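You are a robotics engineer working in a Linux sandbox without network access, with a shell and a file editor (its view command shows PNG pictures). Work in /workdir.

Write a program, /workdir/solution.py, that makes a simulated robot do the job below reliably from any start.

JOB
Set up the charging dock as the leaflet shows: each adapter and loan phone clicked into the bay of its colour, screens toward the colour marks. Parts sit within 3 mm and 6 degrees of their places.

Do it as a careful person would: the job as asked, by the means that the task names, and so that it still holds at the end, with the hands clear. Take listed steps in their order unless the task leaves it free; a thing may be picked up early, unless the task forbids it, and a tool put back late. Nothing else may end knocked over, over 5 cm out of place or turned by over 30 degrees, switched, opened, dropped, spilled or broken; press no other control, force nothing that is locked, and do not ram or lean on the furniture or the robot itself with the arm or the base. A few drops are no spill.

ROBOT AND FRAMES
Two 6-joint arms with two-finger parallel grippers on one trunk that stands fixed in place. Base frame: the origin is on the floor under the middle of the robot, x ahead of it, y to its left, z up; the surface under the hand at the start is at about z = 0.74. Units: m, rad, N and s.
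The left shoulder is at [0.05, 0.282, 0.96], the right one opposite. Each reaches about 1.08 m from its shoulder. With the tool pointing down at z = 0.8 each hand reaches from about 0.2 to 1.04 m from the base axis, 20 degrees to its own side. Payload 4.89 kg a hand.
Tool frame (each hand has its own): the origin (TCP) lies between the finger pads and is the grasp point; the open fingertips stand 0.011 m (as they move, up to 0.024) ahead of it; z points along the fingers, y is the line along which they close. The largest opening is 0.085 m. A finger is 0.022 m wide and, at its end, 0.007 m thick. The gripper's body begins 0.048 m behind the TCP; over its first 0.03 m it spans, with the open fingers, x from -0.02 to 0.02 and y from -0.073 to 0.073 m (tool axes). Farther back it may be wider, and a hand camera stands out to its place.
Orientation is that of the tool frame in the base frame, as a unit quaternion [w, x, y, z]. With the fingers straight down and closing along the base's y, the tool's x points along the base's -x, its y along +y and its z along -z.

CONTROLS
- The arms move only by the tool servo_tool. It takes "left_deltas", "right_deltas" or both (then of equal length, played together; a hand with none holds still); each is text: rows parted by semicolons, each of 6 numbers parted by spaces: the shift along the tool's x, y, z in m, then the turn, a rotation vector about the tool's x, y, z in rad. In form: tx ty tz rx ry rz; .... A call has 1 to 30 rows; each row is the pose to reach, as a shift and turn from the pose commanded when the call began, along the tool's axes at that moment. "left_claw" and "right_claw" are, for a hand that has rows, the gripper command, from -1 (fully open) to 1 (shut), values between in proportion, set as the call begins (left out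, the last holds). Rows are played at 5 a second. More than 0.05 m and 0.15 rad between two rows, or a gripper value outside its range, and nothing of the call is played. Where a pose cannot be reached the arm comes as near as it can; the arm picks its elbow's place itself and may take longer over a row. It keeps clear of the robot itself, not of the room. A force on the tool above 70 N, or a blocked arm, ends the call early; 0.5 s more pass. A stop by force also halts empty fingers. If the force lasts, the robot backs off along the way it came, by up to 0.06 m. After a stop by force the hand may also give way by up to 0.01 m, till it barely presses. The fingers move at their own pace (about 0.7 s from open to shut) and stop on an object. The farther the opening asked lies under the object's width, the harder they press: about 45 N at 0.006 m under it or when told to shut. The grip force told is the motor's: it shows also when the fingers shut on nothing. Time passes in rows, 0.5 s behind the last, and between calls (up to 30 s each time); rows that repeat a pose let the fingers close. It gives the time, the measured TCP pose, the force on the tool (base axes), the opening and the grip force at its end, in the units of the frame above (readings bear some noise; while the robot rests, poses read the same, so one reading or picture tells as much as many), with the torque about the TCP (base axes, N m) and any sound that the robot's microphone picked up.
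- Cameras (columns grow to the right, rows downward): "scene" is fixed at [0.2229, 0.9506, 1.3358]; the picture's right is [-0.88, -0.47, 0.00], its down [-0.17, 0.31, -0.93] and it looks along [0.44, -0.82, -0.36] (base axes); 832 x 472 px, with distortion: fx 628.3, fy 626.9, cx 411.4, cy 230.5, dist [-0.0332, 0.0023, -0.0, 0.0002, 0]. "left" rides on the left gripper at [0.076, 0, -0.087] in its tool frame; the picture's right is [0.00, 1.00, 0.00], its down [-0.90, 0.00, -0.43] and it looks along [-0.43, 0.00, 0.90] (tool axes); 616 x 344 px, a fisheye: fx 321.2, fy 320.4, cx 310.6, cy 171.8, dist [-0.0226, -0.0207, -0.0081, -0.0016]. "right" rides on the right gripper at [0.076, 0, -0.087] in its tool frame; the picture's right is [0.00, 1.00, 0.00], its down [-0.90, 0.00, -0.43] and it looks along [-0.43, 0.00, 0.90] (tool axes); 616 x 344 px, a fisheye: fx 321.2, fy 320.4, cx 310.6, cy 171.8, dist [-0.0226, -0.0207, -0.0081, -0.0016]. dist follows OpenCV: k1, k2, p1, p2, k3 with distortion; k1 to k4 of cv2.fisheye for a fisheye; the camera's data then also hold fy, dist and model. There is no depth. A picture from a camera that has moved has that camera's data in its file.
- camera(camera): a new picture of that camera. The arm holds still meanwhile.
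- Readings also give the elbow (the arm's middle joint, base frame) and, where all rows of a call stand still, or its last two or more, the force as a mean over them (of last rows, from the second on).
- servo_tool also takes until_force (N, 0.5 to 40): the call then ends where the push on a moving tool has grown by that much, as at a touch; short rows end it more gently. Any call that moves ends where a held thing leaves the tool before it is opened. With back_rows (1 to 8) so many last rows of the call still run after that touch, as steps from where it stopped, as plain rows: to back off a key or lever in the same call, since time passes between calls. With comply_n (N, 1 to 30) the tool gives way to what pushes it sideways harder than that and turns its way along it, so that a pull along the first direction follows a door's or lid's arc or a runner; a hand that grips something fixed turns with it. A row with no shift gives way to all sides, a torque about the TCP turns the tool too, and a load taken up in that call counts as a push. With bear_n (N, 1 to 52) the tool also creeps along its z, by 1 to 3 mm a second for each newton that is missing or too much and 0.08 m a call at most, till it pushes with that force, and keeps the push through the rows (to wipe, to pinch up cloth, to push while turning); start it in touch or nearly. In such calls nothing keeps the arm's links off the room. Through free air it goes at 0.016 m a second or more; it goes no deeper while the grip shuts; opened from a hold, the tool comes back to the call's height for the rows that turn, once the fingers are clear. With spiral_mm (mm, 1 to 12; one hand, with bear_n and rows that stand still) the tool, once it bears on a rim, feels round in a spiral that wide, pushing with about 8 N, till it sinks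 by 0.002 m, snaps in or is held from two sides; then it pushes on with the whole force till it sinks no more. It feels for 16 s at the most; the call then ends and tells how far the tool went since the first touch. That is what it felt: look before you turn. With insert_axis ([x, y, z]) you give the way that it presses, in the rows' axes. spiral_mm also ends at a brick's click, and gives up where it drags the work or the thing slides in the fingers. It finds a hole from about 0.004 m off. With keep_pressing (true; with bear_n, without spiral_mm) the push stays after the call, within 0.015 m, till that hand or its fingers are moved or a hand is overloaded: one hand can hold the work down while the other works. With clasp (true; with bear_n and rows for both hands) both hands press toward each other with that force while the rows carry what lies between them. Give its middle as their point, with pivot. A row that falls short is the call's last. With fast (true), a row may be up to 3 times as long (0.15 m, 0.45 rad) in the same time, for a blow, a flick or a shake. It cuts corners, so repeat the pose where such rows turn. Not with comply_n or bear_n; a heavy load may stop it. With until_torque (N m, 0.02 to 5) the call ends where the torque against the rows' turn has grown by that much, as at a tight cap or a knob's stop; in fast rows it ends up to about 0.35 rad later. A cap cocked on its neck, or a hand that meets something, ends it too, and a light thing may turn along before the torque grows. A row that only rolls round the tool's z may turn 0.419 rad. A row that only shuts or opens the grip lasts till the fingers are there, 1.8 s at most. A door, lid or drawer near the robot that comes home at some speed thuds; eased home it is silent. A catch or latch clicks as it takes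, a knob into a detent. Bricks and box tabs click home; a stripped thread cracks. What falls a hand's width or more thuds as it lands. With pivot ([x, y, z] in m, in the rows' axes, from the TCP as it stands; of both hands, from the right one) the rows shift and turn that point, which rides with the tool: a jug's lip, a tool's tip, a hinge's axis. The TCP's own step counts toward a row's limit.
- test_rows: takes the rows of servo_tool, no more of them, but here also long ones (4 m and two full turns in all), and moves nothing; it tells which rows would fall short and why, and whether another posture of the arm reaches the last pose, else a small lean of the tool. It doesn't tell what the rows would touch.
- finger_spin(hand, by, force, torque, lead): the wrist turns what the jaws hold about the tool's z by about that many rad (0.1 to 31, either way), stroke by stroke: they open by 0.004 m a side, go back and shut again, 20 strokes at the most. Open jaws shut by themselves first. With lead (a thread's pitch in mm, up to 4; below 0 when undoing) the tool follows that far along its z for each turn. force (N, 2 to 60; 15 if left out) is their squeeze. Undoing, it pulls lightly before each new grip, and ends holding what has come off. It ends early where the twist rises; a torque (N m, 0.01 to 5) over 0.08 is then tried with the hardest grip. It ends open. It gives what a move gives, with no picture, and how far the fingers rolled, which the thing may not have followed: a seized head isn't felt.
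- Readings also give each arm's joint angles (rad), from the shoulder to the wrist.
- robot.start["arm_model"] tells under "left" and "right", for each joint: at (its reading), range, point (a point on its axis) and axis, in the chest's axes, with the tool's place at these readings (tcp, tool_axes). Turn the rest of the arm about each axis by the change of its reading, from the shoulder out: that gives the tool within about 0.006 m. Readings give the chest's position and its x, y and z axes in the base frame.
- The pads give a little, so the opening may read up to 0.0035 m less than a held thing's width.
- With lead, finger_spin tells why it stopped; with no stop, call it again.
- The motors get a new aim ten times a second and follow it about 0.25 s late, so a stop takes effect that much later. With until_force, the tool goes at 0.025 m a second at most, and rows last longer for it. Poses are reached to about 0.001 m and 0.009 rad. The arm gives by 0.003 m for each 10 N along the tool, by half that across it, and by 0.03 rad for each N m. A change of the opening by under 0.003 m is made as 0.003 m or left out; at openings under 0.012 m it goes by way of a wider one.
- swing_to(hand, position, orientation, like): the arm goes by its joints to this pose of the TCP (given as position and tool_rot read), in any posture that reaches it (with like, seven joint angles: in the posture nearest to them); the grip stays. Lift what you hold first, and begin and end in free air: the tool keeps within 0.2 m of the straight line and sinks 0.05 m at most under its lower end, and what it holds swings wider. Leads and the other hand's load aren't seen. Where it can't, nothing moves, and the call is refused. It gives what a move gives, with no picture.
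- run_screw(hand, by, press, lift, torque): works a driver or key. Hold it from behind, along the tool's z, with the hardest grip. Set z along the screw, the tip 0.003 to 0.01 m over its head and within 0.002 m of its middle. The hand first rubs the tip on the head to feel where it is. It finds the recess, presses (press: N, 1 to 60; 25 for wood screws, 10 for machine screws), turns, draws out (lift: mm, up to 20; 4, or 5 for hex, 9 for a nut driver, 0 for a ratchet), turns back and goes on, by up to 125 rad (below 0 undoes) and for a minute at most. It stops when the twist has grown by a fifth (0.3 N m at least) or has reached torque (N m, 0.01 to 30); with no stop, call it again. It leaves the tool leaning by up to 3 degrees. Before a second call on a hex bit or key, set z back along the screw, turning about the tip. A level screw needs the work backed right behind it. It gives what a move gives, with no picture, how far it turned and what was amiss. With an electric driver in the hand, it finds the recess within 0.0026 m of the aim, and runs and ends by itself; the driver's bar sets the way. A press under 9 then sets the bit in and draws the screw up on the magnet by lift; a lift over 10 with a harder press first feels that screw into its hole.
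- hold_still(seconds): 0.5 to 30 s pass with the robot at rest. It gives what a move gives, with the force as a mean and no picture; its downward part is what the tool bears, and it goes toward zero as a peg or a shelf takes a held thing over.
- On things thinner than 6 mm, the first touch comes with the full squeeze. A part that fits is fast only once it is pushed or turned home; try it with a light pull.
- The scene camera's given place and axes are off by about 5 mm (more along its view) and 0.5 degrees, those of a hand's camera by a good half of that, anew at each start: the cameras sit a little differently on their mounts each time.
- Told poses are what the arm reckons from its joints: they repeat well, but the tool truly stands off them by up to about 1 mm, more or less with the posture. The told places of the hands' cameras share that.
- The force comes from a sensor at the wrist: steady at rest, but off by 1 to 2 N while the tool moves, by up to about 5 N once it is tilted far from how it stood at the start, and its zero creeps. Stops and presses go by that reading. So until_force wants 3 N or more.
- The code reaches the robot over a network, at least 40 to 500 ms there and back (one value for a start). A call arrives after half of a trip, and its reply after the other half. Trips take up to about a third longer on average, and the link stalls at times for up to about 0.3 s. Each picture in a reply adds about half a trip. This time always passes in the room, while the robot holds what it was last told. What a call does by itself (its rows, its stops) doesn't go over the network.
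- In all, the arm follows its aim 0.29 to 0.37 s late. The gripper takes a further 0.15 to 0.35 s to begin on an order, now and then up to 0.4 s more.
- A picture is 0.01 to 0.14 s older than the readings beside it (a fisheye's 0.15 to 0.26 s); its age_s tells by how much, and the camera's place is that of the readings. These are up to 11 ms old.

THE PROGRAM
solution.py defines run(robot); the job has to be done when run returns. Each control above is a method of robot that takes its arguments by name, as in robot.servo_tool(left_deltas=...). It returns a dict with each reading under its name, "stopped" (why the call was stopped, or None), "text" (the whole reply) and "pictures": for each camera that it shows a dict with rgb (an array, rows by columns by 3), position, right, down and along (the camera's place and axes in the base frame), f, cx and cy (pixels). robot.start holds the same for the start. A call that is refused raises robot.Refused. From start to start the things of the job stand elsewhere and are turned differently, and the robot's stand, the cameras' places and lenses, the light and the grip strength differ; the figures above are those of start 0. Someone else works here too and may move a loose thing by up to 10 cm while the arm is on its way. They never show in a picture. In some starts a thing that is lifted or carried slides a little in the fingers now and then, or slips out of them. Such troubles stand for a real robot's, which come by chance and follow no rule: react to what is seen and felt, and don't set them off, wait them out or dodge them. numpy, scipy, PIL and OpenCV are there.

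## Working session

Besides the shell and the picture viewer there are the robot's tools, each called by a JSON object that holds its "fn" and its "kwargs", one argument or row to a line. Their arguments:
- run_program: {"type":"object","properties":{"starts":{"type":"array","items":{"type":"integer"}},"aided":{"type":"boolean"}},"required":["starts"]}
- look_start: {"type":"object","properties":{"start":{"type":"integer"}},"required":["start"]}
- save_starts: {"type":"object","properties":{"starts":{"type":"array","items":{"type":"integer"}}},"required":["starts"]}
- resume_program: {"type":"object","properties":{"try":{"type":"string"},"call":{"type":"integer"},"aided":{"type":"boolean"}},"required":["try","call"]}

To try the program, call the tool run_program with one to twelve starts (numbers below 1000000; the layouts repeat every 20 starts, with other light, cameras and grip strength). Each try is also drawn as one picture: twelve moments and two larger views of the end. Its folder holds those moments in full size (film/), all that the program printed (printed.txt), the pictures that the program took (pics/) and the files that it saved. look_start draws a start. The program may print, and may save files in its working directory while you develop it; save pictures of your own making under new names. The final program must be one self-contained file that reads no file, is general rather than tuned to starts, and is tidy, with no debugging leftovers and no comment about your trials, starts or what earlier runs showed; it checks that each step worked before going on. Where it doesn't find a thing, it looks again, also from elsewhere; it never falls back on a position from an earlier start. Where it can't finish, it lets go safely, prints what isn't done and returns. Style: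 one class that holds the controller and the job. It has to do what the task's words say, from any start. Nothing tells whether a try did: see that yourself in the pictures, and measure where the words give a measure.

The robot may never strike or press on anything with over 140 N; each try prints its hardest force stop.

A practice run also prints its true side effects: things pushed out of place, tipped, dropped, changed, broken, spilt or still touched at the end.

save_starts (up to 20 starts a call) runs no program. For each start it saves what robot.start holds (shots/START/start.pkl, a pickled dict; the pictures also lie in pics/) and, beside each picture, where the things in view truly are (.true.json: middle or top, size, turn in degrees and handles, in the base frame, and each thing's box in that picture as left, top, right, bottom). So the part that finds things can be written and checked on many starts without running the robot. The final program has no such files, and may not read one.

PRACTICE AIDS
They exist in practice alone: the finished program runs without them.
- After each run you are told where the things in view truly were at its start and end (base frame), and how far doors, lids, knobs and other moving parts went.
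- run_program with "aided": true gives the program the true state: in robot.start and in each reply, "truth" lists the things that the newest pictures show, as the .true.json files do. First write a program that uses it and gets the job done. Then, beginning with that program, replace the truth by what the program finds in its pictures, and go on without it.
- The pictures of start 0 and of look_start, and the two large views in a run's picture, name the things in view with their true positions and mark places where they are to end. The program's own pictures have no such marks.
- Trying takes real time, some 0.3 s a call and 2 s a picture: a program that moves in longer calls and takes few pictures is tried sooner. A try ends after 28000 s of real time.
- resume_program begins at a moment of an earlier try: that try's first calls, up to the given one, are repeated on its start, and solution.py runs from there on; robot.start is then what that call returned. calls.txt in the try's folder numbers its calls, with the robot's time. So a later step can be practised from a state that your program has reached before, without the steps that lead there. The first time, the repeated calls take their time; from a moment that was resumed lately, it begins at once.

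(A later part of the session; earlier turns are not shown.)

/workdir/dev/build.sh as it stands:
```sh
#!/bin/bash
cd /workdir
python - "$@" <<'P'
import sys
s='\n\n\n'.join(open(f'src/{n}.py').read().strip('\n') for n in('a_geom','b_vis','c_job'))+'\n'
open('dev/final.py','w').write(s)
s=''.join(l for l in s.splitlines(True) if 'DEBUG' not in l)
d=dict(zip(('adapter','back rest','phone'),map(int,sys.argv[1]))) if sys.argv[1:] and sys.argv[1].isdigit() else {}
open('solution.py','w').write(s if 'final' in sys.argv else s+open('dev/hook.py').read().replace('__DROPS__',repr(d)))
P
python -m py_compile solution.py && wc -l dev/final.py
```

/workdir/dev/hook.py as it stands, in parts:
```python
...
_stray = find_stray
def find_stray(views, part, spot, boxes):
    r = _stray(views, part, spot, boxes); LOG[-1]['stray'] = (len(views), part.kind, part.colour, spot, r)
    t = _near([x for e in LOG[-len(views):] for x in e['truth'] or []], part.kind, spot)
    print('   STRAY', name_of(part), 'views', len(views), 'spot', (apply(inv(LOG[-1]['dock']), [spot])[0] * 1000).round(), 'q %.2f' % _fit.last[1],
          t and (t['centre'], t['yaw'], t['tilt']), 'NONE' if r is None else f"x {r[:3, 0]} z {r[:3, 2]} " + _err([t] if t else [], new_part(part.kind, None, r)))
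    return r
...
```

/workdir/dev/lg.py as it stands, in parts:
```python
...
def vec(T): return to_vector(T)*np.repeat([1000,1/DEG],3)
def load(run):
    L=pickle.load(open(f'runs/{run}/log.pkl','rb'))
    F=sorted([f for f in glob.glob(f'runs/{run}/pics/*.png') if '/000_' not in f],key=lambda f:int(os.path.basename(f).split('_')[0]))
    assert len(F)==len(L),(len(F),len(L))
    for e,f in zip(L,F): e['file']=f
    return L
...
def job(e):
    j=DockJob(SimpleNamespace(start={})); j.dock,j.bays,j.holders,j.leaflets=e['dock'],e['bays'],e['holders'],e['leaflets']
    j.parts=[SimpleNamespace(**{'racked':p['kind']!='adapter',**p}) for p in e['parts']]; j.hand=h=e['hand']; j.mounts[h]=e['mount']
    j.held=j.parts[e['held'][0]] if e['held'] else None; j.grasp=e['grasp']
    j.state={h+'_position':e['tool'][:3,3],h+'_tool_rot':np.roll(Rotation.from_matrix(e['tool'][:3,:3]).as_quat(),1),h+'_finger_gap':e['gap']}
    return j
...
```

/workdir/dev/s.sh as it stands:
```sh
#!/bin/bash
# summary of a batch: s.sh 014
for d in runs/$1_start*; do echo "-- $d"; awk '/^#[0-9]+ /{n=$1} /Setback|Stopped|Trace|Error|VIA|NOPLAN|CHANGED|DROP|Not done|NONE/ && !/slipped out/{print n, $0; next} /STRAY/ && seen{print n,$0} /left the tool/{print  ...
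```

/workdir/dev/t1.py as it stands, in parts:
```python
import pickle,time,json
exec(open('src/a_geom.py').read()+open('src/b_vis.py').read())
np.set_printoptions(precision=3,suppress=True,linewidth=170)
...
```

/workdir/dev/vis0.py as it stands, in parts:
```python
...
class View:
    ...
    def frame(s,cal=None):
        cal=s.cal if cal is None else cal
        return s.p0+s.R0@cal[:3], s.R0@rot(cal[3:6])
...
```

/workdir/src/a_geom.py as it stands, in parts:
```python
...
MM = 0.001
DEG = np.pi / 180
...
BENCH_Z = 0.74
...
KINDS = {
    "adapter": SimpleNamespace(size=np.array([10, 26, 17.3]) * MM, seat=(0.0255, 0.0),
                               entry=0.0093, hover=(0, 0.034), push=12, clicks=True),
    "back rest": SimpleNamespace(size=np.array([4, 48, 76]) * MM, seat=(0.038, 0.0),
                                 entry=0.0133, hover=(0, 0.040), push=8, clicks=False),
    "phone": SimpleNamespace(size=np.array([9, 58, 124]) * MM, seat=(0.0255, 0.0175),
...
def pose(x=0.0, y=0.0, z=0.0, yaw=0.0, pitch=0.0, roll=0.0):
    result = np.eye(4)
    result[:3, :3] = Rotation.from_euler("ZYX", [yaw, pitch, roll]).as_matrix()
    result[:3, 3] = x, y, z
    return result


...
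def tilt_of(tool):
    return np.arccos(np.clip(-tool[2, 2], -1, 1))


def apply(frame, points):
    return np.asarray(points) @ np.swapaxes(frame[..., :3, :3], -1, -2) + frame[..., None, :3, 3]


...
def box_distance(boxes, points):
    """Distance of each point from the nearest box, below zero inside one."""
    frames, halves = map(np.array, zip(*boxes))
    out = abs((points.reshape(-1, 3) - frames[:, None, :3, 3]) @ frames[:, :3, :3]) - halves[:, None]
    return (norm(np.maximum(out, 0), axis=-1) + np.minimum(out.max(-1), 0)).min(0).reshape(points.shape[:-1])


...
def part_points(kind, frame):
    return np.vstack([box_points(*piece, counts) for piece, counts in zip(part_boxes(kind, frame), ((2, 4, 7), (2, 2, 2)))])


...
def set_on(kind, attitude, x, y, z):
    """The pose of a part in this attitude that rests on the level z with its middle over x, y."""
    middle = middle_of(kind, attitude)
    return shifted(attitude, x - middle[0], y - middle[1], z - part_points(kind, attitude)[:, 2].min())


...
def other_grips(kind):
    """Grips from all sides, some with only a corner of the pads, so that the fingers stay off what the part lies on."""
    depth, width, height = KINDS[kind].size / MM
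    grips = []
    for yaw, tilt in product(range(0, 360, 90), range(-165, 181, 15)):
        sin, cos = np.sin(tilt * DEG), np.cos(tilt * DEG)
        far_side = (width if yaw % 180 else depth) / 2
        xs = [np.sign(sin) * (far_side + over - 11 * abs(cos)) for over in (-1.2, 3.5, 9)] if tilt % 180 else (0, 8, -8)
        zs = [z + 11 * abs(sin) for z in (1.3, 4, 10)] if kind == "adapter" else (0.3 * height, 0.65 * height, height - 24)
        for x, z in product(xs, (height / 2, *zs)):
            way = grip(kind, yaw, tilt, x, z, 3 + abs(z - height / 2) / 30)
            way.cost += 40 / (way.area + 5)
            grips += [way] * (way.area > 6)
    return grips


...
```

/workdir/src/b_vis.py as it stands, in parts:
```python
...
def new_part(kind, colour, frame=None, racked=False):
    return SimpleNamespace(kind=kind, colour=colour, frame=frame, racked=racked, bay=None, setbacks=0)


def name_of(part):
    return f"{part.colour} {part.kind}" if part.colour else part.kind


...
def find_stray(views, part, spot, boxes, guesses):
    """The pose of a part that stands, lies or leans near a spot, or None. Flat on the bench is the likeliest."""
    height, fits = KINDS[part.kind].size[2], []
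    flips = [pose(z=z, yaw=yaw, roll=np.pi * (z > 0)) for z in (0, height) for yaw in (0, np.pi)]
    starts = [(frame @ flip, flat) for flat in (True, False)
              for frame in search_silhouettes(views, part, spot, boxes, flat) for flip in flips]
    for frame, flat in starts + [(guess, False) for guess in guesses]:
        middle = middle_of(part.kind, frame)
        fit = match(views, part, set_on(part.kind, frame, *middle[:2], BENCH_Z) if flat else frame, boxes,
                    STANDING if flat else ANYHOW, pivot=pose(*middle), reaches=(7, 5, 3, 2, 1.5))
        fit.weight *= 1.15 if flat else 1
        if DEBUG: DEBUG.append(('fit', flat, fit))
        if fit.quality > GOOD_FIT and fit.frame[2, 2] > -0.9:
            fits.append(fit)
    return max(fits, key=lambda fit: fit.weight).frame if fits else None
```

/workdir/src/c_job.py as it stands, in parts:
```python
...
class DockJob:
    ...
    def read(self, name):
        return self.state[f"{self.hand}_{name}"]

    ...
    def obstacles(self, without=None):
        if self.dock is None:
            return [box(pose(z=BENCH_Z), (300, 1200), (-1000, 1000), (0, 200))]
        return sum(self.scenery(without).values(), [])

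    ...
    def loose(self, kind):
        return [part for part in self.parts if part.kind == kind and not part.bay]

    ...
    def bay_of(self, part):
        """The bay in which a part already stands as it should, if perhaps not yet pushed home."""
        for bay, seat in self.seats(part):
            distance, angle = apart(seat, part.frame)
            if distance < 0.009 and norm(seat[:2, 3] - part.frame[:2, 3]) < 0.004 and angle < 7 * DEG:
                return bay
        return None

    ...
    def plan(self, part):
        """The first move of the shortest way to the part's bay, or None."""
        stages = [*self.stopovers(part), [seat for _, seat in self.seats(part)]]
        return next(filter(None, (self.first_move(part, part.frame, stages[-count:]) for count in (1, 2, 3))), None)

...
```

```bash
cd /workdir && sed -i 's/fit.weight \*= 1.15 if flat else 1/fit.weight *= 1.3 if flat else 1/' src/b_vis.py && dev/build.sh && cat > dev/t14.py <<'P'
from lg import *
# planner offline: the normal flow, then dropped parts
rng=np.random.default_rng(int(sys.argv[2]) if sys.argv[2:] else 0)
def show(j,p,r,t):
    if not r: print('  NOPLAN',name_of(p),vec(inv(j.dock)@p.frame).round(),'%.1fs'%t); return
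    h,g=r; print('  ',name_of(p),h.hand,'w %.0f gap %.0f area %.0f cost %.2f tilts %.0f %.0f'%(h.width/MM,h.gap/MM,h.area,h.cost,tilt_of(p.frame@h.grasp)/DEG,tilt_of(g@h.grasp)/DEG),'' if j.bay_of(new_part(p.kind,p.colour,g)) else f'VIA {vec(inv(j.dock)@g).round()}','%.1fs'%t)
def do(j,p):
    for _ in range(5):
        t=time.time(); r=j.plan(p); show(j,p,r,time.time()-t)
        if not r: return False
        p.frame=r[1]
        if j.bay_of(p): p.bay=j.bay_of(p); return True
    return False
run=sys.argv[1]
L=load(run); first=[e for e in L if 'pick' in e['tag']][0]; j=job(first); print(vec(j.dock))
for kind in KINDS:
    ps=sorted(j.loose(kind),key=lambda p:p.frame[0,3])
    for i,p in enumerate(ps):
        if i==2:
            keep=p.frame
            for k in range(6):
                att=pose(yaw=rng.uniform(0,6.3))@pose(pitch=rng.choice([-1,1])*np.pi/2)
                while True:
                    x,y,_=apply(j.dock,[[rng.uniform(-.12,-.02),rng.uniform(-.25,.25),0]])[0]
                    p.frame=set_on(kind,att,x,y,BENCH_Z)
                    if box_distance(j.obstacles(p),part_points(kind,p.frame)).min()>-.0005: break
                print('DROPPED',kind,(inv(j.dock)@p.frame)[:3,3]*1000,'x',p.frame[:3,0],'z',p.frame[:3,2]); do(j,p); p.bay=None
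            p.frame=keep; print('--')
        do(j,p)
P
time python dev/t14.py 013_start4
```

```text
1331 dev/final.py
[738.26 -49.73 753.99   0.15  -0.02  -0.14]Traceback (most recent call last):
  File "/workdir/dev/t14.py", line 29, in <module>
    do(j,p)
    ~~^^^^^
  File "/workdir/dev/t14.py", line 9, in do
    t=time.time(); r=j.plan(p); show(j,p,r,time.time()-t)
                     ~~~~~~^^^
  File "/workdir/dev/final.py", line 1176, in plan
    return next(filter(None, (self.first_move(part, part.frame, stages[-count:]) for count in (1, 2, 3))), None)
  File "/workdir/dev/final.py", line 1176, in <genexpr>
    return next(filter(None, (self.first_move(part, part.frame, stages[-count:]) for count in (1, 2, 3))), None)
                              ~~~~~~~~~~~~~~~^^^^^^^^^^^^^^^^^^^^^^^^^^^^^^^^^^^
  File "/workdir/dev/final.py", line 1166, in first_move
    holds = self.holds(part, place, firm_grips(part.kind) + other_grips(part.kind) * (len(stages) > 1))
                                                            ~~~~~~~~~~~^^^^^^^^^^^
  File "/workdir/dev/final.py", line 395, in other_grips
    grips += [way] * (way.area > 6)
             ~~~~~~^~~~~~~~~~~~~~~~
TypeError: can't multiply sequence by non-int of type 'numpy.bool'

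real	0m0.439s
user	0m0.563s
sys	0m0.032s
```

```bash
cd /workdir && python - <<'P'
s=open('src/a_geom.py').read()
s=s.replace('''            way.cost += 40 / (way.area + 5)
            grips += [way] * (way.area > 6)
    return grips''','''            way.cost += 40 / (way.area + 5)
            grips.append(way)
    return [way for way in grips if way.area > 6]''')
open('src/a_geom.py','w').write(s)
P
dev/build.sh; time python dev/t14.py 013_start4
```

```text
1331 dev/final.py
[738.26 -49.73 753.99   0.15  -0.02  -0.14]
   yellow adapter right w 26 gap 38 area 113 cost 0.62 tilts 0 0  0.2s
   green adapter right w 26 gap 38 area 113 cost 0.39 tilts 0 0  0.1s
DROPPED adapter [-110.35 -235.13   -8.34] x [-0. -0. -1.] z [-0.64 -0.77  0.  ]
   white adapter right w 26 gap 38 area 152 cost 4.08 tilts 0 0 VIA [ -68.    5.   -9.  107.   34. -107.] 5.1s
   white adapter right w 26 gap 38 area 41 cost 7.77 tilts 60 30 VIA [-75.   0. -14.  -0.   0.   0.] 2.1s
   white adapter right w 26 gap 38 area 113 cost 0.49 tilts 0 0  0.1s
DROPPED adapter [-43.58  13.87  -9.01] x [ 0. -0.  1.] z [-0.4   0.92  0.  ]
   white adapter right w 26 gap 38 area 26 cost 7.05 tilts 30 60 VIA [ -75.    0.  -14.   -0.   -0. -180.] 2.0s
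   white adapter right w 26 gap 38 area 113 cost 0.73 tilts 0 0  0.1s
DROPPED adapter [-108.64  111.52   -9.25] x [ 0. -0.  1.] z [-0.92  0.38  0.  ]
   white adapter right w 26 gap 38 area 41 cost 7.84 tilts 60 30 VIA [-75.   0. -14.  -0.   0.   0.] 1.7s
   white adapter right w 26 gap 38 area 113 cost 0.49 tilts 0 0  0.1s
DROPPED adapter [-37.54  12.96  -9.01] x [ 0.  0. -1.] z [0.45 0.89 0.  ]
  NOPLAN white adapter [-38.  13.  -9. -50.  80.  49.] 3.7s
DROPPED adapter [-119.89 -179.67   -8.48] x [-0.  0.  1.] z [ 0.31 -0.95  0.  ]
   white adapter right w 26 gap 38 area 26 cost 6.45 tilts 30 60 VIA [ -75.    0.  -14.   -0.   -0. -180.] 1.8s
   white adapter right w 26 gap 38 area 113 cost 0.73 tilts 0 0  0.1s
DROPPED adapter [-59.32  50.02  -9.1 ] x [-0. -0.  1.] z [0.47 0.88 0.  ]
   white adapter left w 26 gap 38 area 26 cost 7.07 tilts 30 60 VIA [ -75.    0.  -14.   -0.   -0. -180.] 2.0s
   white adapter right w 26 gap 38 area 113 cost 0.73 tilts 0 0  0.1s
--
   white adapter right w 26 gap 32 area 113 cost 2.38 tilts 0 0  0.1s
   red adapter right w 26 gap 38 area 113 cost 0.28 tilts 0 0  0.1s
   back rest right w 48 gap 60 area 109 cost 0.18 tilts 1 0  0.2s
   back rest right w 48 gap 60 area 109 cost 0.18 tilts 1 0  0.1s
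DROPPED back rest [-109.63 -157.36   -6.55] x [-0.  0.  1.] z [ 0.75 -0.66  0.  ]
   back rest right w 48 gap 60 area 50 cost 5.05 tilts 30 60 VIA [ 38. -44.   0.   0.   0. 180.] 1.5s
   back rest right w 48 gap 60 area 109 cost 0.70 tilts 0 0  0.1s
DROPPED back rest [-61.25 -57.42 -11.82] x [-0. -0. -1.] z [-0.17 -0.99  0.  ]
   back rest right w 48 gap 60 area 9 cost 7.63 tilts 30 60  1.9s
DROPPED back rest [-24.97 -92.07 -11.74] x [-0.  0. -1.] z [-1.    0.08  0.  ]
   back rest right w 48 gap 60 area 9 cost 7.82 tilts 30 60  1.8s
DROPPED back rest [-54.96 -32.61 -11.89] x [-0. -0. -1.] z [-0.82 -0.57  0.  ]
   back rest right w 48 gap 60 area 9 cost 7.87 tilts 30 60  2.1s
DROPPED back rest [ -27.94 -231.66   -6.38] x [ 0. -0.  1.] z [-0.78  0.62  0.  ]
   back rest right w 48 gap 60 area 50 cost 5.20 tilts 30 60 VIA [ 38. -44.   0.   0.   0. 180.] 1.5s
   back rest right w 48 gap 60 area 109 cost 0.70 tilts 0 0  0.1s
DROPPED back rest [ -12.95 -253.41   -6.33] x [ 0. -0.  1.] z [-0.51  0.86  0.  ]
   back rest right w 48 gap 60 area 43 cost 6.39 tilts 45 45 VIA [ 38. -44.   0.   0.   0. 180.] 1.6s
   back rest right w 48 gap 60 area 109 cost 0.70 tilts 0 0  0.1s
--
   back rest right w 48 gap 60 area 109 cost 0.18 tilts 1 0  0.1s
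   back rest right w 48 gap 60 area 109 cost 0.18 tilts 1 0  0.1s
   green phone right w 58 gap 70 area 241 cost 0.64 tilts 0 0  0.2s
   red phone left w 58 gap 70 area 241 cost 0.43 tilts 0 0  0.1s
DROPPED phone [ -47.18 -203.65   -8.95] x [-0.  0. -1.] z [-0.52  0.85  0.  ]
   white phone right w 58 gap 70 area 70 cost 5.02 tilts 30 60  1.7s
DROPPED phone [-57.4   98.21  -9.73] x [0. 0. 1.] z [-0.84 -0.54  0.  ]
   white phone right w 58 gap 70 area 69 cost 6.79 tilts 60 30  1.5s
DROPPED phone [-61.06  83.2   -9.69] x [ 0. -0.  1.] z [-0.9   0.43  0.  ]
   white phone right w 58 gap 70 area 70 cost 7.65 tilts 60 30  1.5s
DROPPED phone [-23.9  -28.48  -9.41] x [0. 0. 1.] z [-0.99 -0.1   0.  ]
   white phone right w 58 gap 70 area 69 cost 6.60 tilts 60 30  1.6s
DROPPED phone [ -33.29 -141.17   -9.11] x [ 0. -0.  1.] z [-0.98  0.2   0.  ]
   white phone right w 58 gap 70 area 69 cost 6.40 tilts 60 30  1.7s
DROPPED phone [-145.41 -148.5    -9.06] x [ 0. -0. -1.] z [ 0.77 -0.64  0.  ]
   white phone right w 58 gap 70 area 70 cost 4.85 tilts 30 60  1.4s
--
   white phone right w 58 gap 70 area 246 cost 1.03 tilts 10 10  0.1s
   yellow phone left w 58 gap 70 area 241 cost 0.36 tilts 0 0  0.1s
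real	0m41.171s
user	0m36.437s
sys	0m4.540s
```

{"fn": "run_program", "kwargs": {
  "starts": [0,1,2,3,6],
  "aided": true
}}

```text
start 0: the program ran to its end; ended at 68 s after 42 calls; force stops 0; side effects: none; picture: runs/014_start0/film.png
truly, at the start (base frame, m): back rest middle [0.724, -0.241, 0.79], turned -117.0 degrees; back rest middle [0.767, -0.263, 0.79], turned -117.0 degrees; back rest middle [0.81, -0.285, 0.79], turned -117.0 degrees; back rest middle [0.853, -0.307, 0.79], turned -117.0 degrees; charging adapter middle [0.747, -0.007, 0.752], turned 159.0 degrees; loan phone middle [0.815, 0.24, 0.814], turned -82.0 degrees; charging adapter middle [0.776, 0.143, 0.752], turned -119.0 degrees; loan phone middle [0.91, 0.254, 0.814], turned -82.0 degrees; charging adapter middle [0.744, -0.109, 0.752], turned -102.0 degrees; loan phone middle [0.767, 0.233, 0.814], turned -82.0 degrees; charging adapter middle [0.811, -0.072, 0.752], turned 57.0 degrees; loan phone middle [0.862, 0.247, 0.814], turned -82.0 degrees; back rest holder middle [0.791, -0.276, 0.757], turned -117.0 degrees; phone holder middle [0.838, 0.244, 0.757], turned -82.0 degrees; rubber buffer middle [0.61, 0.446, 0.745], turned -90.0 degrees; red plug middle [0.656, -0.524, 0.746], turned 0.0 degrees
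truly, at the end (base frame, m): back rest middle [0.724, -0.241, 0.79], turned -117.0 degrees; back rest middle [0.767, -0.263, 0.79], turned -117.0 degrees; back rest middle [0.81, -0.285, 0.79], turned -117.0 degrees; back rest middle [0.853, -0.307, 0.79], turned -117.0 degrees; charging adapter middle [0.747, -0.007, 0.752], turned 159.0 degrees; loan phone middle [0.815, 0.24, 0.814], turned -82.0 degrees; charging adapter middle [0.776, 0.143, 0.752], turned -119.0 degrees; loan phone middle [0.91, 0.254, 0.814], turned -82.0 degrees; charging adapter middle [0.744, -0.109, 0.752], turned -102.0 degrees; loan phone middle [0.767, 0.233, 0.814], turned -82.0 degrees; charging adapter middle [0.811, -0.072, 0.752], turned 57.0 degrees; loan phone middle [0.862, 0.247, 0.814], turned -82.0 degrees; back rest holder middle [0.791, -0.276, 0.757], turned -117.0 degrees; leaflet middle [1.043, -0.04, 0.873], turned -90.0 degrees; phone holder middle [0.838, 0.244, 0.757], turned -82.0 degrees; black plug middle [0.511, -0.536, 0.746], turned 0.0 degrees
                                                                                                                                                                                                                                                                                                                                                                                                                                                                                                                                                                                                                                                                                                                                                                                                                                                                                                                                                                                                                                                                                                                                                                                                                                                                                                                                                                               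                                                                                                                                                                                                                                                                                                                                                                                                                                                                                                                                                                                                                                                                                                                                                                                                                                                                                                                                                                                                                                            
END 67.9 wall 76 cpu 5 {'adapter': ['red', 'yellow', 'green', 'white'], 'back rest': ['red', 'yellow', 'green', 'white'], 'phone': ['red', 'yellow', 'green', 'white']}

start 1: the program ran to its end; ended at 70 s after 43 calls; force stops 0; side effects: none; picture: runs/014_start1/film.png
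truly, at the start (base frame, m): back rest middle [0.73, -0.159, 0.79], turned -107.0 degrees; back rest middle [0.776, -0.173, 0.79], turned -107.0 degrees; back rest middle [0.822, -0.187, 0.79], turned -107.0 degrees; back rest middle [0.868, -0.2, 0.79], turned -107.0 degrees; charging adapter middle [0.638, -0.187, 0.752], turned -149.0 degrees; loan phone middle [0.741, 0.396, 0.814], turned -112.0 degrees; charging adapter middle [0.636, 0.084, 0.752], turned -107.0 degrees; loan phone middle [0.83, 0.36, 0.814], turned -112.0 degrees; charging adapter middle [0.635, -0.006, 0.752], turned 173.0 degrees; loan phone middle [0.697, 0.414, 0.814], turned -112.0 degrees; charging adapter middle [0.759, 0.133, 0.752], turned -7.0 degrees; loan phone middle [0.786, 0.378, 0.814], turned -112.0 degrees; black plug middle [0.461, -0.386, 0.746], turned 0.0 degrees; red plug middle [0.606, -0.374, 0.746], turned 0.0 degrees; power supply middle [0.715, -0.405, 0.795], turned -90.0 degrees; yellow plug middle [0.561, -0.484, 0.746], turned 0.0 degrees
truly, at the end (base frame, m): back rest middle [0.73, -0.159, 0.79], turned -107.0 degrees; back rest middle [0.776, -0.173, 0.79], turned -107.0 degrees; back rest middle [0.822, -0.187, 0.79], turned -107.0 degrees; back rest middle [0.868, -0.2, 0.79], turned -107.0 degrees; charging adapter middle [0.638, -0.187, 0.752], turned -149.0 degrees; loan phone middle [0.741, 0.396, 0.814], turned -112.0 degrees; charging adapter middle [0.636, 0.084, 0.752], turned -107.0 degrees; loan phone middle [0.83, 0.36, 0.814], turned -112.0 degrees; charging adapter middle [0.635, -0.006, 0.752], turned 173.0 degrees; loan phone middle [0.697, 0.414, 0.814], turned -112.0 degrees; charging adapter middle [0.759, 0.133, 0.752],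 turned -7.0 degrees; loan phone middle [0.786, 0.378, 0.814], turned -112.0 degrees; red plug middle [0.606, -0.374, 0.746], turned 0.0 degrees; back rest holder middle [0.802, -0.181, 0.757], turned -107.0 degrees; power supply middle [0.715, -0.405, 0.795], turned -90.0 degrees; black plug middle [0.461, -0.386, 0.746], turned 0.0 degrees
                                                                                                                                                                                                                                                                                                                                                                                                                                                                                                                                                                                                                                                                                                                                                                                                                                                                                                                                                                                                                                                                                                                                                                                                                                                                                                                                                                                                                                                                                                                                                                                                                                                                                                                                                                                                                                                                                                                                                                                                                                                                                                                                        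                                                                                                                                                                                                                                                                                   
END 70.2 wall 79 cpu 5 {'adapter': ['red', 'yellow', 'green', 'white'], 'back rest': ['red', 'yellow', 'green', 'white'], 'phone': ['red', 'yellow', 'green', 'white']}

start 2: the program ran to its end; ended at 64 s after 42 calls; force stops 0; side effects: none; picture: runs/014_start2/film.png
truly, at the start (base frame, m): back rest middle [0.609, -0.264, 0.79], turned -83.0 degrees; back rest middle [0.657, -0.258, 0.79], turned -83.0 degrees; back rest middle [0.705, -0.252, 0.79], turned -83.0 degrees; back rest middle [0.752, -0.246, 0.79], turned -83.0 degrees; charging adapter middle [0.597, -0.014, 0.752], turned -152.0 degrees; loan phone middle [0.648, 0.322, 0.814], turned -102.0 degrees; charging adapter middle [0.892, 0.337, 0.752], turned 68.0 degrees; loan phone middle [0.742, 0.302, 0.814], turned -102.0 degrees; charging adapter middle [0.672, 0.026, 0.752], turned 132.0 degrees; loan phone middle [0.601, 0.331, 0.814], turned -102.0 degrees; charging adapter middle [0.647, 0.068, 0.752], turned 152.0 degrees; loan phone middle [0.695, 0.312, 0.814], turned -102.0 degrees; phone holder middle [0.671, 0.317, 0.757], turned -102.0 degrees; back rest holder middle [0.684, -0.254, 0.757], turned -83.0 degrees; red plug middle [0.556, -0.424, 0.746], turned 0.0 degrees; power supply middle [0.665, -0.455, 0.795], turned -90.0 degrees
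truly, at the end (base frame, m): back rest middle [0.609, -0.264, 0.79], turned -83.0 degrees; back rest middle [0.657, -0.258, 0.79], turned -83.0 degrees; back rest middle [0.705, -0.252, 0.79], turned -83.0 degrees; back rest middle [0.752, -0.246, 0.79], turned -83.0 degrees; charging adapter middle [0.597, -0.014, 0.752], turned -152.0 degrees; loan phone middle [0.648, 0.322, 0.814], turned -102.0 degrees; charging adapter middle [0.892, 0.337, 0.752], turned 68.0 degrees; loan phone middle [0.742, 0.302, 0.814], turned -102.0 degrees; charging adapter middle [0.672, 0.026, 0.752], turned 132.0 degrees; loan phone middle [0.601, 0.331, 0.814], turned -102.0 degrees; charging adapter middle [0.647, 0.068, 0.752], turned 152.0 degrees; loan phone middle [0.695, 0.312, 0.814], turned -102.0 degrees; back rest holder middle [0.684, -0.254, 0.757], turned -83.0 degrees; black plug middle [0.411, -0.436, 0.746], turned 0.0 degrees; red plug middle [0.556, -0.424, 0.746], turned 0.0 degrees; leaflet middle [0.938, 0.05, 0.873], turned -86.0 degrees
                                                                                                                                                                                                                                                                                                                                                                                                                                                                                                                                                                                                                                                                                                                                                                                                                                                                                                                                                                                                                                                                                                                                                                                                                                                                                                                                                                                      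                                                                                                                                                                                                                                                                                                                                                                                                                                                                                                                                                                                                                                                                                                                                                                                                                                                                                                                                                                                                                                     
END 63.8 wall 73 cpu 5 {'adapter': ['red', 'yellow', 'green', 'white'], 'back rest': ['red', 'yellow', 'green', 'white'], 'phone': ['red', 'yellow', 'green', 'white']}

start 3: the program ran to its end; ended at 83 s after 43 calls; force stops 0; side effects: none; picture: runs/014_start3/film.png
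truly, at the start (base frame, m): back rest middle [0.671, -0.339, 0.79], turned -109.0 degrees; back rest middle [0.716, -0.355, 0.79], turned -109.0 degrees; back rest middle [0.761, -0.37, 0.79], turned -109.0 degrees; back rest middle [0.807, -0.386, 0.79], turned -109.0 degrees; charging adapter middle [0.586, -0.217, 0.752], turned -72.0 degrees; loan phone middle [0.64, 0.205, 0.814], turned -80.0 degrees; charging adapter middle [0.527, 0.105, 0.752], turned -108.0 degrees; loan phone middle [0.734, 0.222, 0.814], turned -80.0 degrees; charging adapter middle [0.647, 0.0, 0.752], turned -112.0 degrees; loan phone middle [0.592, 0.196, 0.814], turned -80.0 degrees; charging adapter middle [0.614, 0.318, 0.752], turned -144.0 degrees; loan phone middle [0.687, 0.214, 0.814], turned -80.0 degrees; phone holder middle [0.663, 0.209, 0.757], turned -80.0 degrees; power supply middle [0.615, -0.555, 0.795], turned -90.0 degrees; red plug middle [0.506, -0.524, 0.746], turned 0.0 degrees; back rest holder middle [0.742, -0.364, 0.757], turned -109.0 degrees
truly, at the end (base frame, m): back rest middle [0.671, -0.339, 0.79], turned -109.0 degrees; back rest middle [0.716, -0.355, 0.79], turned -109.0 degrees; back rest middle [0.761, -0.37, 0.79], turned -109.0 degrees; back rest middle [0.807, -0.386, 0.79], turned -109.0 degrees; charging adapter middle [0.586, -0.217, 0.752], turned -72.0 degrees; loan phone middle [0.64, 0.205, 0.814], turned -80.0 degrees; charging adapter middle [0.527, 0.105, 0.752], turned -108.0 degrees; loan phone middle [0.734, 0.222, 0.814], turned -80.0 degrees; charging adapter middle [0.647, 0.0, 0.752], turned -112.0 degrees; loan phone middle [0.592, 0.196, 0.814], turned -80.0 degrees; charging adapter middle [0.614, 0.318, 0.752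], turned -144.0 degrees; loan phone middle [0.687, 0.214, 0.814], turned -80.0 degrees; back rest holder middle [0.742, -0.364, 0.757], turned -109.0 degrees; power supply middle [0.615, -0.555, 0.795], turned -90.0 degrees; rubber buffer middle [0.46, 0.446, 0.745], turned -90.0 degrees; leaflet middle [0.892, -0.037, 0.873], turned -89.0 degrees
                                                                                                                                                                                                                                                                                                                                                                                                                                                                                                                                                                                                                                                                                                                                                                                                                                                                                                                                                                                                                                                                                                                                                                                                                                                                                                                                                                                                                                                                                                                                                                                                                                                                                                                                                                                                                                                                                                                                                                                                                                                                                                                                 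                                                                                                                                                                                                                                                                                          
END 82.8 wall 83 cpu 5 {'adapter': ['red', 'yellow', 'green', 'white'], 'back rest': ['red', 'yellow', 'green', 'white'], 'phone': ['red', 'yellow', 'green', 'white']}

start 6: the program ran to its end; ended at 81 s after 42 calls; force stops 0; side effects: none; picture: runs/014_start6/film.png
truly, at the start (base frame, m): back rest middle [0.79, -0.193, 0.79], turned -92.0 degrees; back rest middle [0.838, -0.195, 0.79], turned -92.0 degrees; back rest middle [0.886, -0.196, 0.79], turned -92.0 degrees; back rest middle [0.934, -0.198, 0.79], turned -92.0 degrees; charging adapter middle [0.807, 0.099, 0.752], turned -165.0 degrees; loan phone middle [0.762, 0.39, 0.814], turned -80.0 degrees; charging adapter middle [0.793, 0.157, 0.752], turned -167.0 degrees; loan phone middle [0.857, 0.406, 0.814], turned -80.0 degrees; charging adapter middle [0.815, -0.009, 0.752], turned 102.0 degrees; loan phone middle [0.715, 0.382, 0.814], turned -80.0 degrees; charging adapter middle [0.859, -0.123, 0.752], turned -104.0 degrees; loan phone middle [0.81, 0.398, 0.814], turned -80.0 degrees; white plug middle [0.566, -0.518, 0.744], turned 0.0 degrees; black plug middle [0.511, -0.386, 0.746], turned 0.0 degrees; yellow plug middle [0.611, -0.484, 0.746], turned 0.0 degrees
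truly, at the end (base frame, m): back rest middle [0.79, -0.193, 0.79], turned -92.0 degrees; back rest middle [0.838, -0.195, 0.79], turned -92.0 degrees; back rest middle [0.886, -0.196, 0.79], turned -92.0 degrees; back rest middle [0.934, -0.198, 0.79], turned -92.0 degrees; charging adapter middle [0.807, 0.099, 0.752], turned -165.0 degrees; loan phone middle [0.762, 0.39, 0.814], turned -80.0 degrees; charging adapter middle [0.793, 0.157, 0.752], turned -167.0 degrees; loan phone middle [0.857, 0.406, 0.814], turned -80.0 degrees; charging adapter middle [0.815, -0.009, 0.752], turned 102.0 degrees; loan phone middle [0.715, 0.382, 0.814], turned -80.0 degrees; charging adapter middle [0.859, -0.123, 0.752], turned -104.0 degrees; loan phone middle [0.81, 0.398, 0.814], turned -80.0 degrees; leaflet middle [1.029, 0.125, 0.873], turned -89.0 degrees; back rest holder middle [0.865, -0.196, 0.757], turned -92.0 degrees; black plug middle [0.511, -0.386, 0.746], turned 0.0 degrees; phone holder middle [0.786, 0.394, 0.757], turned -80.0 degrees
                                                                                                                                                                                                                                                                                                                                                                                                                                                                                                                                                                                                                                                                                                                                                                                                                                                                                                                                                                                                                                                                                                                                                                                                                                                                                                                                                                                   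                                                                                                                                                                                                                                                                                                                                                                                                                                                                                                                                                                                                                                                                                                                                                                                                                                                                                                                                                                                                                                        
END 80.3 wall 83 cpu 5 {'adapter': ['red', 'yellow', 'green', 'white'], 'back rest': ['red', 'yellow', 'green', 'white'], 'phone': ['red', 'yellow', 'green', 'white']}
```

```bash
cd /workdir && tail -32 runs/014_start0/printed.txt | cut -c1-220
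```

```text
#33 travel l  [0.8229, -0.0347, 0.93] [0.1, -0.1, 0.1] 0.0853   
#34 pic left ['survey', 'calibrate']
#35 travel l  [0.8089, 0.0095, 0.9122] [0.6, -0.3, 0.3] 0.0853   
#36 pic left ['survey', 'calibrate']
   mount [-2.52  0.89 -4.63 -0.11 -0.02  0.14] [839.15 -50.27 754.01   0.11  -0.01  -0.13]
   stock 2 1 missing ['red adapter', 'yellow adapter', 'green adapter', 'white adapter']
#37 travel l  [0.7339, 0.0342, 0.8394] [0.5, -0.2, -0.3] 0.0853   
#38 pic left ['survey', 'search']
#39 travel l  [0.7572, -0.0062, 0.8489] [0.1, 0.0, -0.6] 0.0853   
#40 pic left ['survey', 'search']
#41 travel l  [0.734, -0.0469, 0.8394] [1.0, 0.0, 0.5] 0.0853   
#42 pic left ['survey', 'search']
Traceback (most recent call last):
  File "solution.py", line 1410, in run
    j.run()
    ~~~~~^^
  File "solution.py", line 1318, in run
    self.work()
    ~~~~~~~~~^^
  File "solution.py", line 1307, in work
    self.survey()
    ~~~~~~~~~~~^^
  File "solution.py", line 1014, in survey
    self.search(part, views)
    ~~~~~~~~~~~^^^^^^^^^^^^^
  File "solution.py", line 1047, in search
    part.frame = find_stray(near, part, spot, self.obstacles(), guesses) if len(near) > 1 else None
                 ~~~~~~~~~~^^^^^^^^^^^^^^^^^^^^^^^^^^^^^^^^^^^^^^^^^^^^^
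TypeError: find_stray() takes 4 positional arguments but 5 were given

                                                                                                                                                                                                                            
END 67.9 wall 76 cpu 5 {'adapter': ['red', 'yellow', 'green', 'white'], 'back rest': ['red', 'yellow', 'green', 'white'], 'phone': ['red', 'yellow', 'green', 'white']}
```

```bash
cd /workdir && sed -i 's/^def find_stray(views, part, spot, boxes):/def find_stray(views, part, spot, *a):/; s/r = _stray(views, part, spot, boxes)/r = _stray(views, part, spot, *a)/' dev/hook.py && dev/build.sh
```

```text
1331 dev/final.py
```

{"fn": "run_program", "kwargs": {
  "starts": [0,2],
  "aided": true
}}

```text
start 0: the program ran to its end; ended at 684 s after 398 calls; force stops 0; side effects: none; picture: runs/015_start0/film.png
truly, at the start (base frame, m): back rest middle [0.724, -0.241, 0.79], turned -117.0 degrees; back rest middle [0.767, -0.263, 0.79], turned -117.0 degrees; back rest middle [0.81, -0.285, 0.79], turned -117.0 degrees; back rest middle [0.853, -0.307, 0.79], turned -117.0 degrees; charging adapter middle [0.747, -0.007, 0.752], turned 159.0 degrees; loan phone middle [0.815, 0.24, 0.814], turned -82.0 degrees; charging adapter middle [0.776, 0.143, 0.752], turned -119.0 degrees; loan phone middle [0.91, 0.254, 0.814], turned -82.0 degrees; charging adapter middle [0.744, -0.109, 0.752], turned -102.0 degrees; loan phone middle [0.767, 0.233, 0.814], turned -82.0 degrees; charging adapter middle [0.811, -0.072, 0.752], turned 57.0 degrees; loan phone middle [0.862, 0.247, 0.814], turned -82.0 degrees; back rest holder middle [0.791, -0.276, 0.757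], turned -117.0 degrees; phone holder middle [0.838, 0.244, 0.757], turned -82.0 degrees; rubber buffer middle [0.61, 0.446, 0.745], turned -90.0 degrees; red plug middle [0.656, -0.524, 0.746], turned 0.0 degrees
truly, at the end (base frame, m): back rest middle [0.874, 0.082, 0.792], turned -90.0 degrees; back rest middle [0.874, -0.006, 0.792], turned -90.0 degrees; back rest middle [0.874, -0.094, 0.792], turned -90.0 degrees; back rest middle [0.874, -0.182, 0.792], turned -90.0 degrees; charging adapter middle [0.865, 0.082, 0.766], turned -90.0 degrees; loan phone middle [0.865, 0.082, 0.834], turned -90.0 degrees; charging adapter middle [0.865, -0.006, 0.766], turned -90.0 degrees; loan phone middle [0.865, -0.006, 0.834], turned -90.0 degrees; charging adapter middle [0.865, -0.094, 0.766], turned 90.0 degrees; loan phone middle [0.865, -0.094, 0.834], turned -89.0 degrees; charging adapter middle [0.865, -0.182, 0.766], turned 90.0 degrees; loan phone middle [0.865, -0.182, 0.834], turned -88.0 degrees; thumb nut middle [0.54, 0.446, 0.747], turned -90.0 degrees; thumb nut middle [0.54, 0.504, 0.747], turned -90.0 degrees; black plug middle [0.511, -0.536, 0.746], turned 0.0 degrees; rubber buffer middle [0.61, 0.446, 0.745], turned -90.0 degrees
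                                                                                                                                                                                                                                                                                                                                                                                                                                                                                                                                                                                                                                                                                                                                                                                                                                                                                                                                                                                                                                                                                                                                                                                                                                                                                                                                                                                                                                                                                                                                                                                                                                                                                                                                                                                                                                                                                                                                                                                                                                                                                                                                                                                                                                                                                                                                                                                                                                                                                                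                                                                      
END 683.9 wall 672 cpu 30 {}

start 2: the program ran to its end; ended at 1011 s after 624 calls; force stops 0; side effects: none; picture: runs/015_start2/film.png
truly, at the start (base frame, m): back rest middle [0.609, -0.264, 0.79], turned -83.0 degrees; back rest middle [0.657, -0.258, 0.79], turned -83.0 degrees; back rest middle [0.705, -0.252, 0.79], turned -83.0 degrees; back rest middle [0.752, -0.246, 0.79], turned -83.0 degrees; charging adapter middle [0.597, -0.014, 0.752], turned -152.0 degrees; loan phone middle [0.648, 0.322, 0.814], turned -102.0 degrees; charging adapter middle [0.892, 0.337, 0.752], turned 68.0 degrees; loan phone middle [0.742, 0.302, 0.814], turned -102.0 degrees; charging adapter middle [0.672, 0.026, 0.752], turned 132.0 degrees; loan phone middle [0.601, 0.331, 0.814], turned -102.0 degrees; charging adapter middle [0.647, 0.068, 0.752], turned 152.0 degrees; loan phone middle [0.695, 0.312, 0.814], turned -102.0 degrees; phone holder middle [0.671, 0.317, 0.757], turned -102.0 degrees; back rest holder middle [0.684, -0.254, 0.757], turned -83.0 degrees; red plug middle [0.556, -0.424, 0.746], turned 0.0 degrees; power supply middle [0.665, -0.455, 0.795], turned -90.0 degrees
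truly, at the end (base frame, m): back rest middle [0.775, 0.182, 0.792], turned -90.0 degrees; back rest middle [0.774, 0.094, 0.792], turned -90.0 degrees; back rest middle [0.775, 0.006, 0.792], turned -90.0 degrees; back rest middle [0.775, -0.082, 0.792], turned -90.0 degrees; charging adapter middle [0.765, 0.182, 0.766], turned -90.0 degrees; loan phone middle [0.765, 0.182, 0.834], turned -89.0 degrees; charging adapter middle [0.892, 0.337, 0.752], turned 68.0 degrees; loan phone middle [0.742, 0.302, 0.814], turned -102.0 degrees; charging adapter middle [0.765, 0.006, 0.766], turned -90.0 degrees; loan phone middle [0.765, 0.006, 0.834], turned -90.0 degrees; charging adapter middle [0.765, -0.082, 0.766], turned -90.0 degrees; loan phone middle [0.765, -0.082, 0.834], turned -90.0 degrees; black plug middle [0.411, -0.436, 0.746], turned 0.0 degrees; red plug middle [0.556, -0.424, 0.746], turned 0.0 degrees; yellow plug middle [0.511, -0.534, 0.746], turned 0.0 degrees; rubber buffer middle [0.51, 0.546, 0.745], turned -90.0 degrees
                                                                                                                                                                                                                                                                                                                                                                                                                                                                                                                                                                                                                                                                                                                                                                                                                                                                                                                                                                                                                                                                                                                                                                                                                                                                                                                                                                                         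                                                                                                                                                                                                                                                                                                                                                                                                                                                                                                                                                                                                                                                                                                                                                                                                                                                                                                                                                                                                                                                                                                                                  
END 1011.4 wall 923 cpu 80 {'adapter': ['yellow'], 'phone': ['yellow']}
```

```bash
cd /workdir && dev/s.sh 015 220 24; grep -n "STRAY" runs/015_start2/printed.txt | head -8 | cut -c1-220
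```

```text
-- runs/015_start0
#148 == PLAN white adapter right w 26 gap 32 area 25 cost 7.49 tilts 15 15 VIA [-75. 0. -14. -0. 0. 0.] 2.0s
-- runs/015_start2
#145 Setback: there is no free way for the left hand.
#167 Setback: there is no free way for the left hand.
#189 Setback: there is no free way for the left hand.
#211 Setback: there is no free way for the left hand.
#233 Setback: there is no free way for the left hand.
#255 Setback: there is no free way for the left hand.
#277 Setback: there is no free way for the left hand.
#385 REAL SLIP
#385 Setback: the right hand was held up on its way.
#420 STRAY back rest views 6 spot [-102. -140. -9.] q 0.78 ([0.635, -0.091, 0.745], -131.0, 90) x [-0. 0. 1.] z [-0.75 0.66 -0. ] TRUE [ 0. -0.5 1.1] 90/90
#420 == PLAN back rest right w 48 gap 60 area 50 cost 5.75 tilts 30 60 VIA [ 38. -132. 0. -0. -0. 180.] 1.5s
#487 Setback: the back rest is not where it was.
#520 STRAY back rest views 6 spot [ 50. -124. 40.] q 0.78 ([0.781, -0.082, 0.792], 90.0, 2) x [-1. 0. 0.04] z [ 0.04 -0. 1. ] TRUE [-0.1 0.3 0.7] 2/2
#624 Not done: adapter in the yellow bay, phone in the yellow bay.
46:   STRAY red adapter views 3 spot [-142.  -64.   -1.] q 0.87 ([0.597, -0.014, 0.752], -152.0, 0) x [ 0.45 -0.89 -0.  ] z [ 0. -0.  1.] TRUE [0.3 0.8 0.4] 0/0
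57:   STRAY yellow adapter views 3 spot [154. 288.  -1.] q 0.86 ([0.892, 0.337, 0.752], 68.0, 0) x [-0.92  0.38 -0.  ] z [-0. -0.  1.] TRUE [-0.3  1.2  0.4] 0/0
64:   STRAY green adapter views 3 spot [-66. -24.  -1.] q 0.80 ([0.672, 0.026, 0.752], 132.0, 0) x [-0.74 -0.67 -0.  ] z [-0.  0.  1.] TRUE [0.9 0.8 0.4] 0/0
71:   STRAY white adapter views 3 spot [-94.  20.  -1.] q 0.83 ([0.647, 0.068, 0.752], 152.0, 0) x [-0.47 -0.89 -0.  ] z [-0. -0.  1.] TRUE [0.8 0.4 0.4] 0/0
513:   STRAY back rest views 6 spot [-102. -140.   -9.] q 0.78 ([0.635, -0.091, 0.745], -131.0, 90) x [-0.  0.  1.] z [-0.75  0.66 -0.  ] TRUE [ 0.  -0.5  1.1] 90/90
652:   STRAY back rest views 6 spot [  50. -124.   40.] q 0.78 ([0.781, -0.082, 0.792], 90.0, 2) x [-1.    0.    0.04] z [ 0.04 -0.    1.  ] TRUE [-0.1  0.3  0.7] 2/2
```

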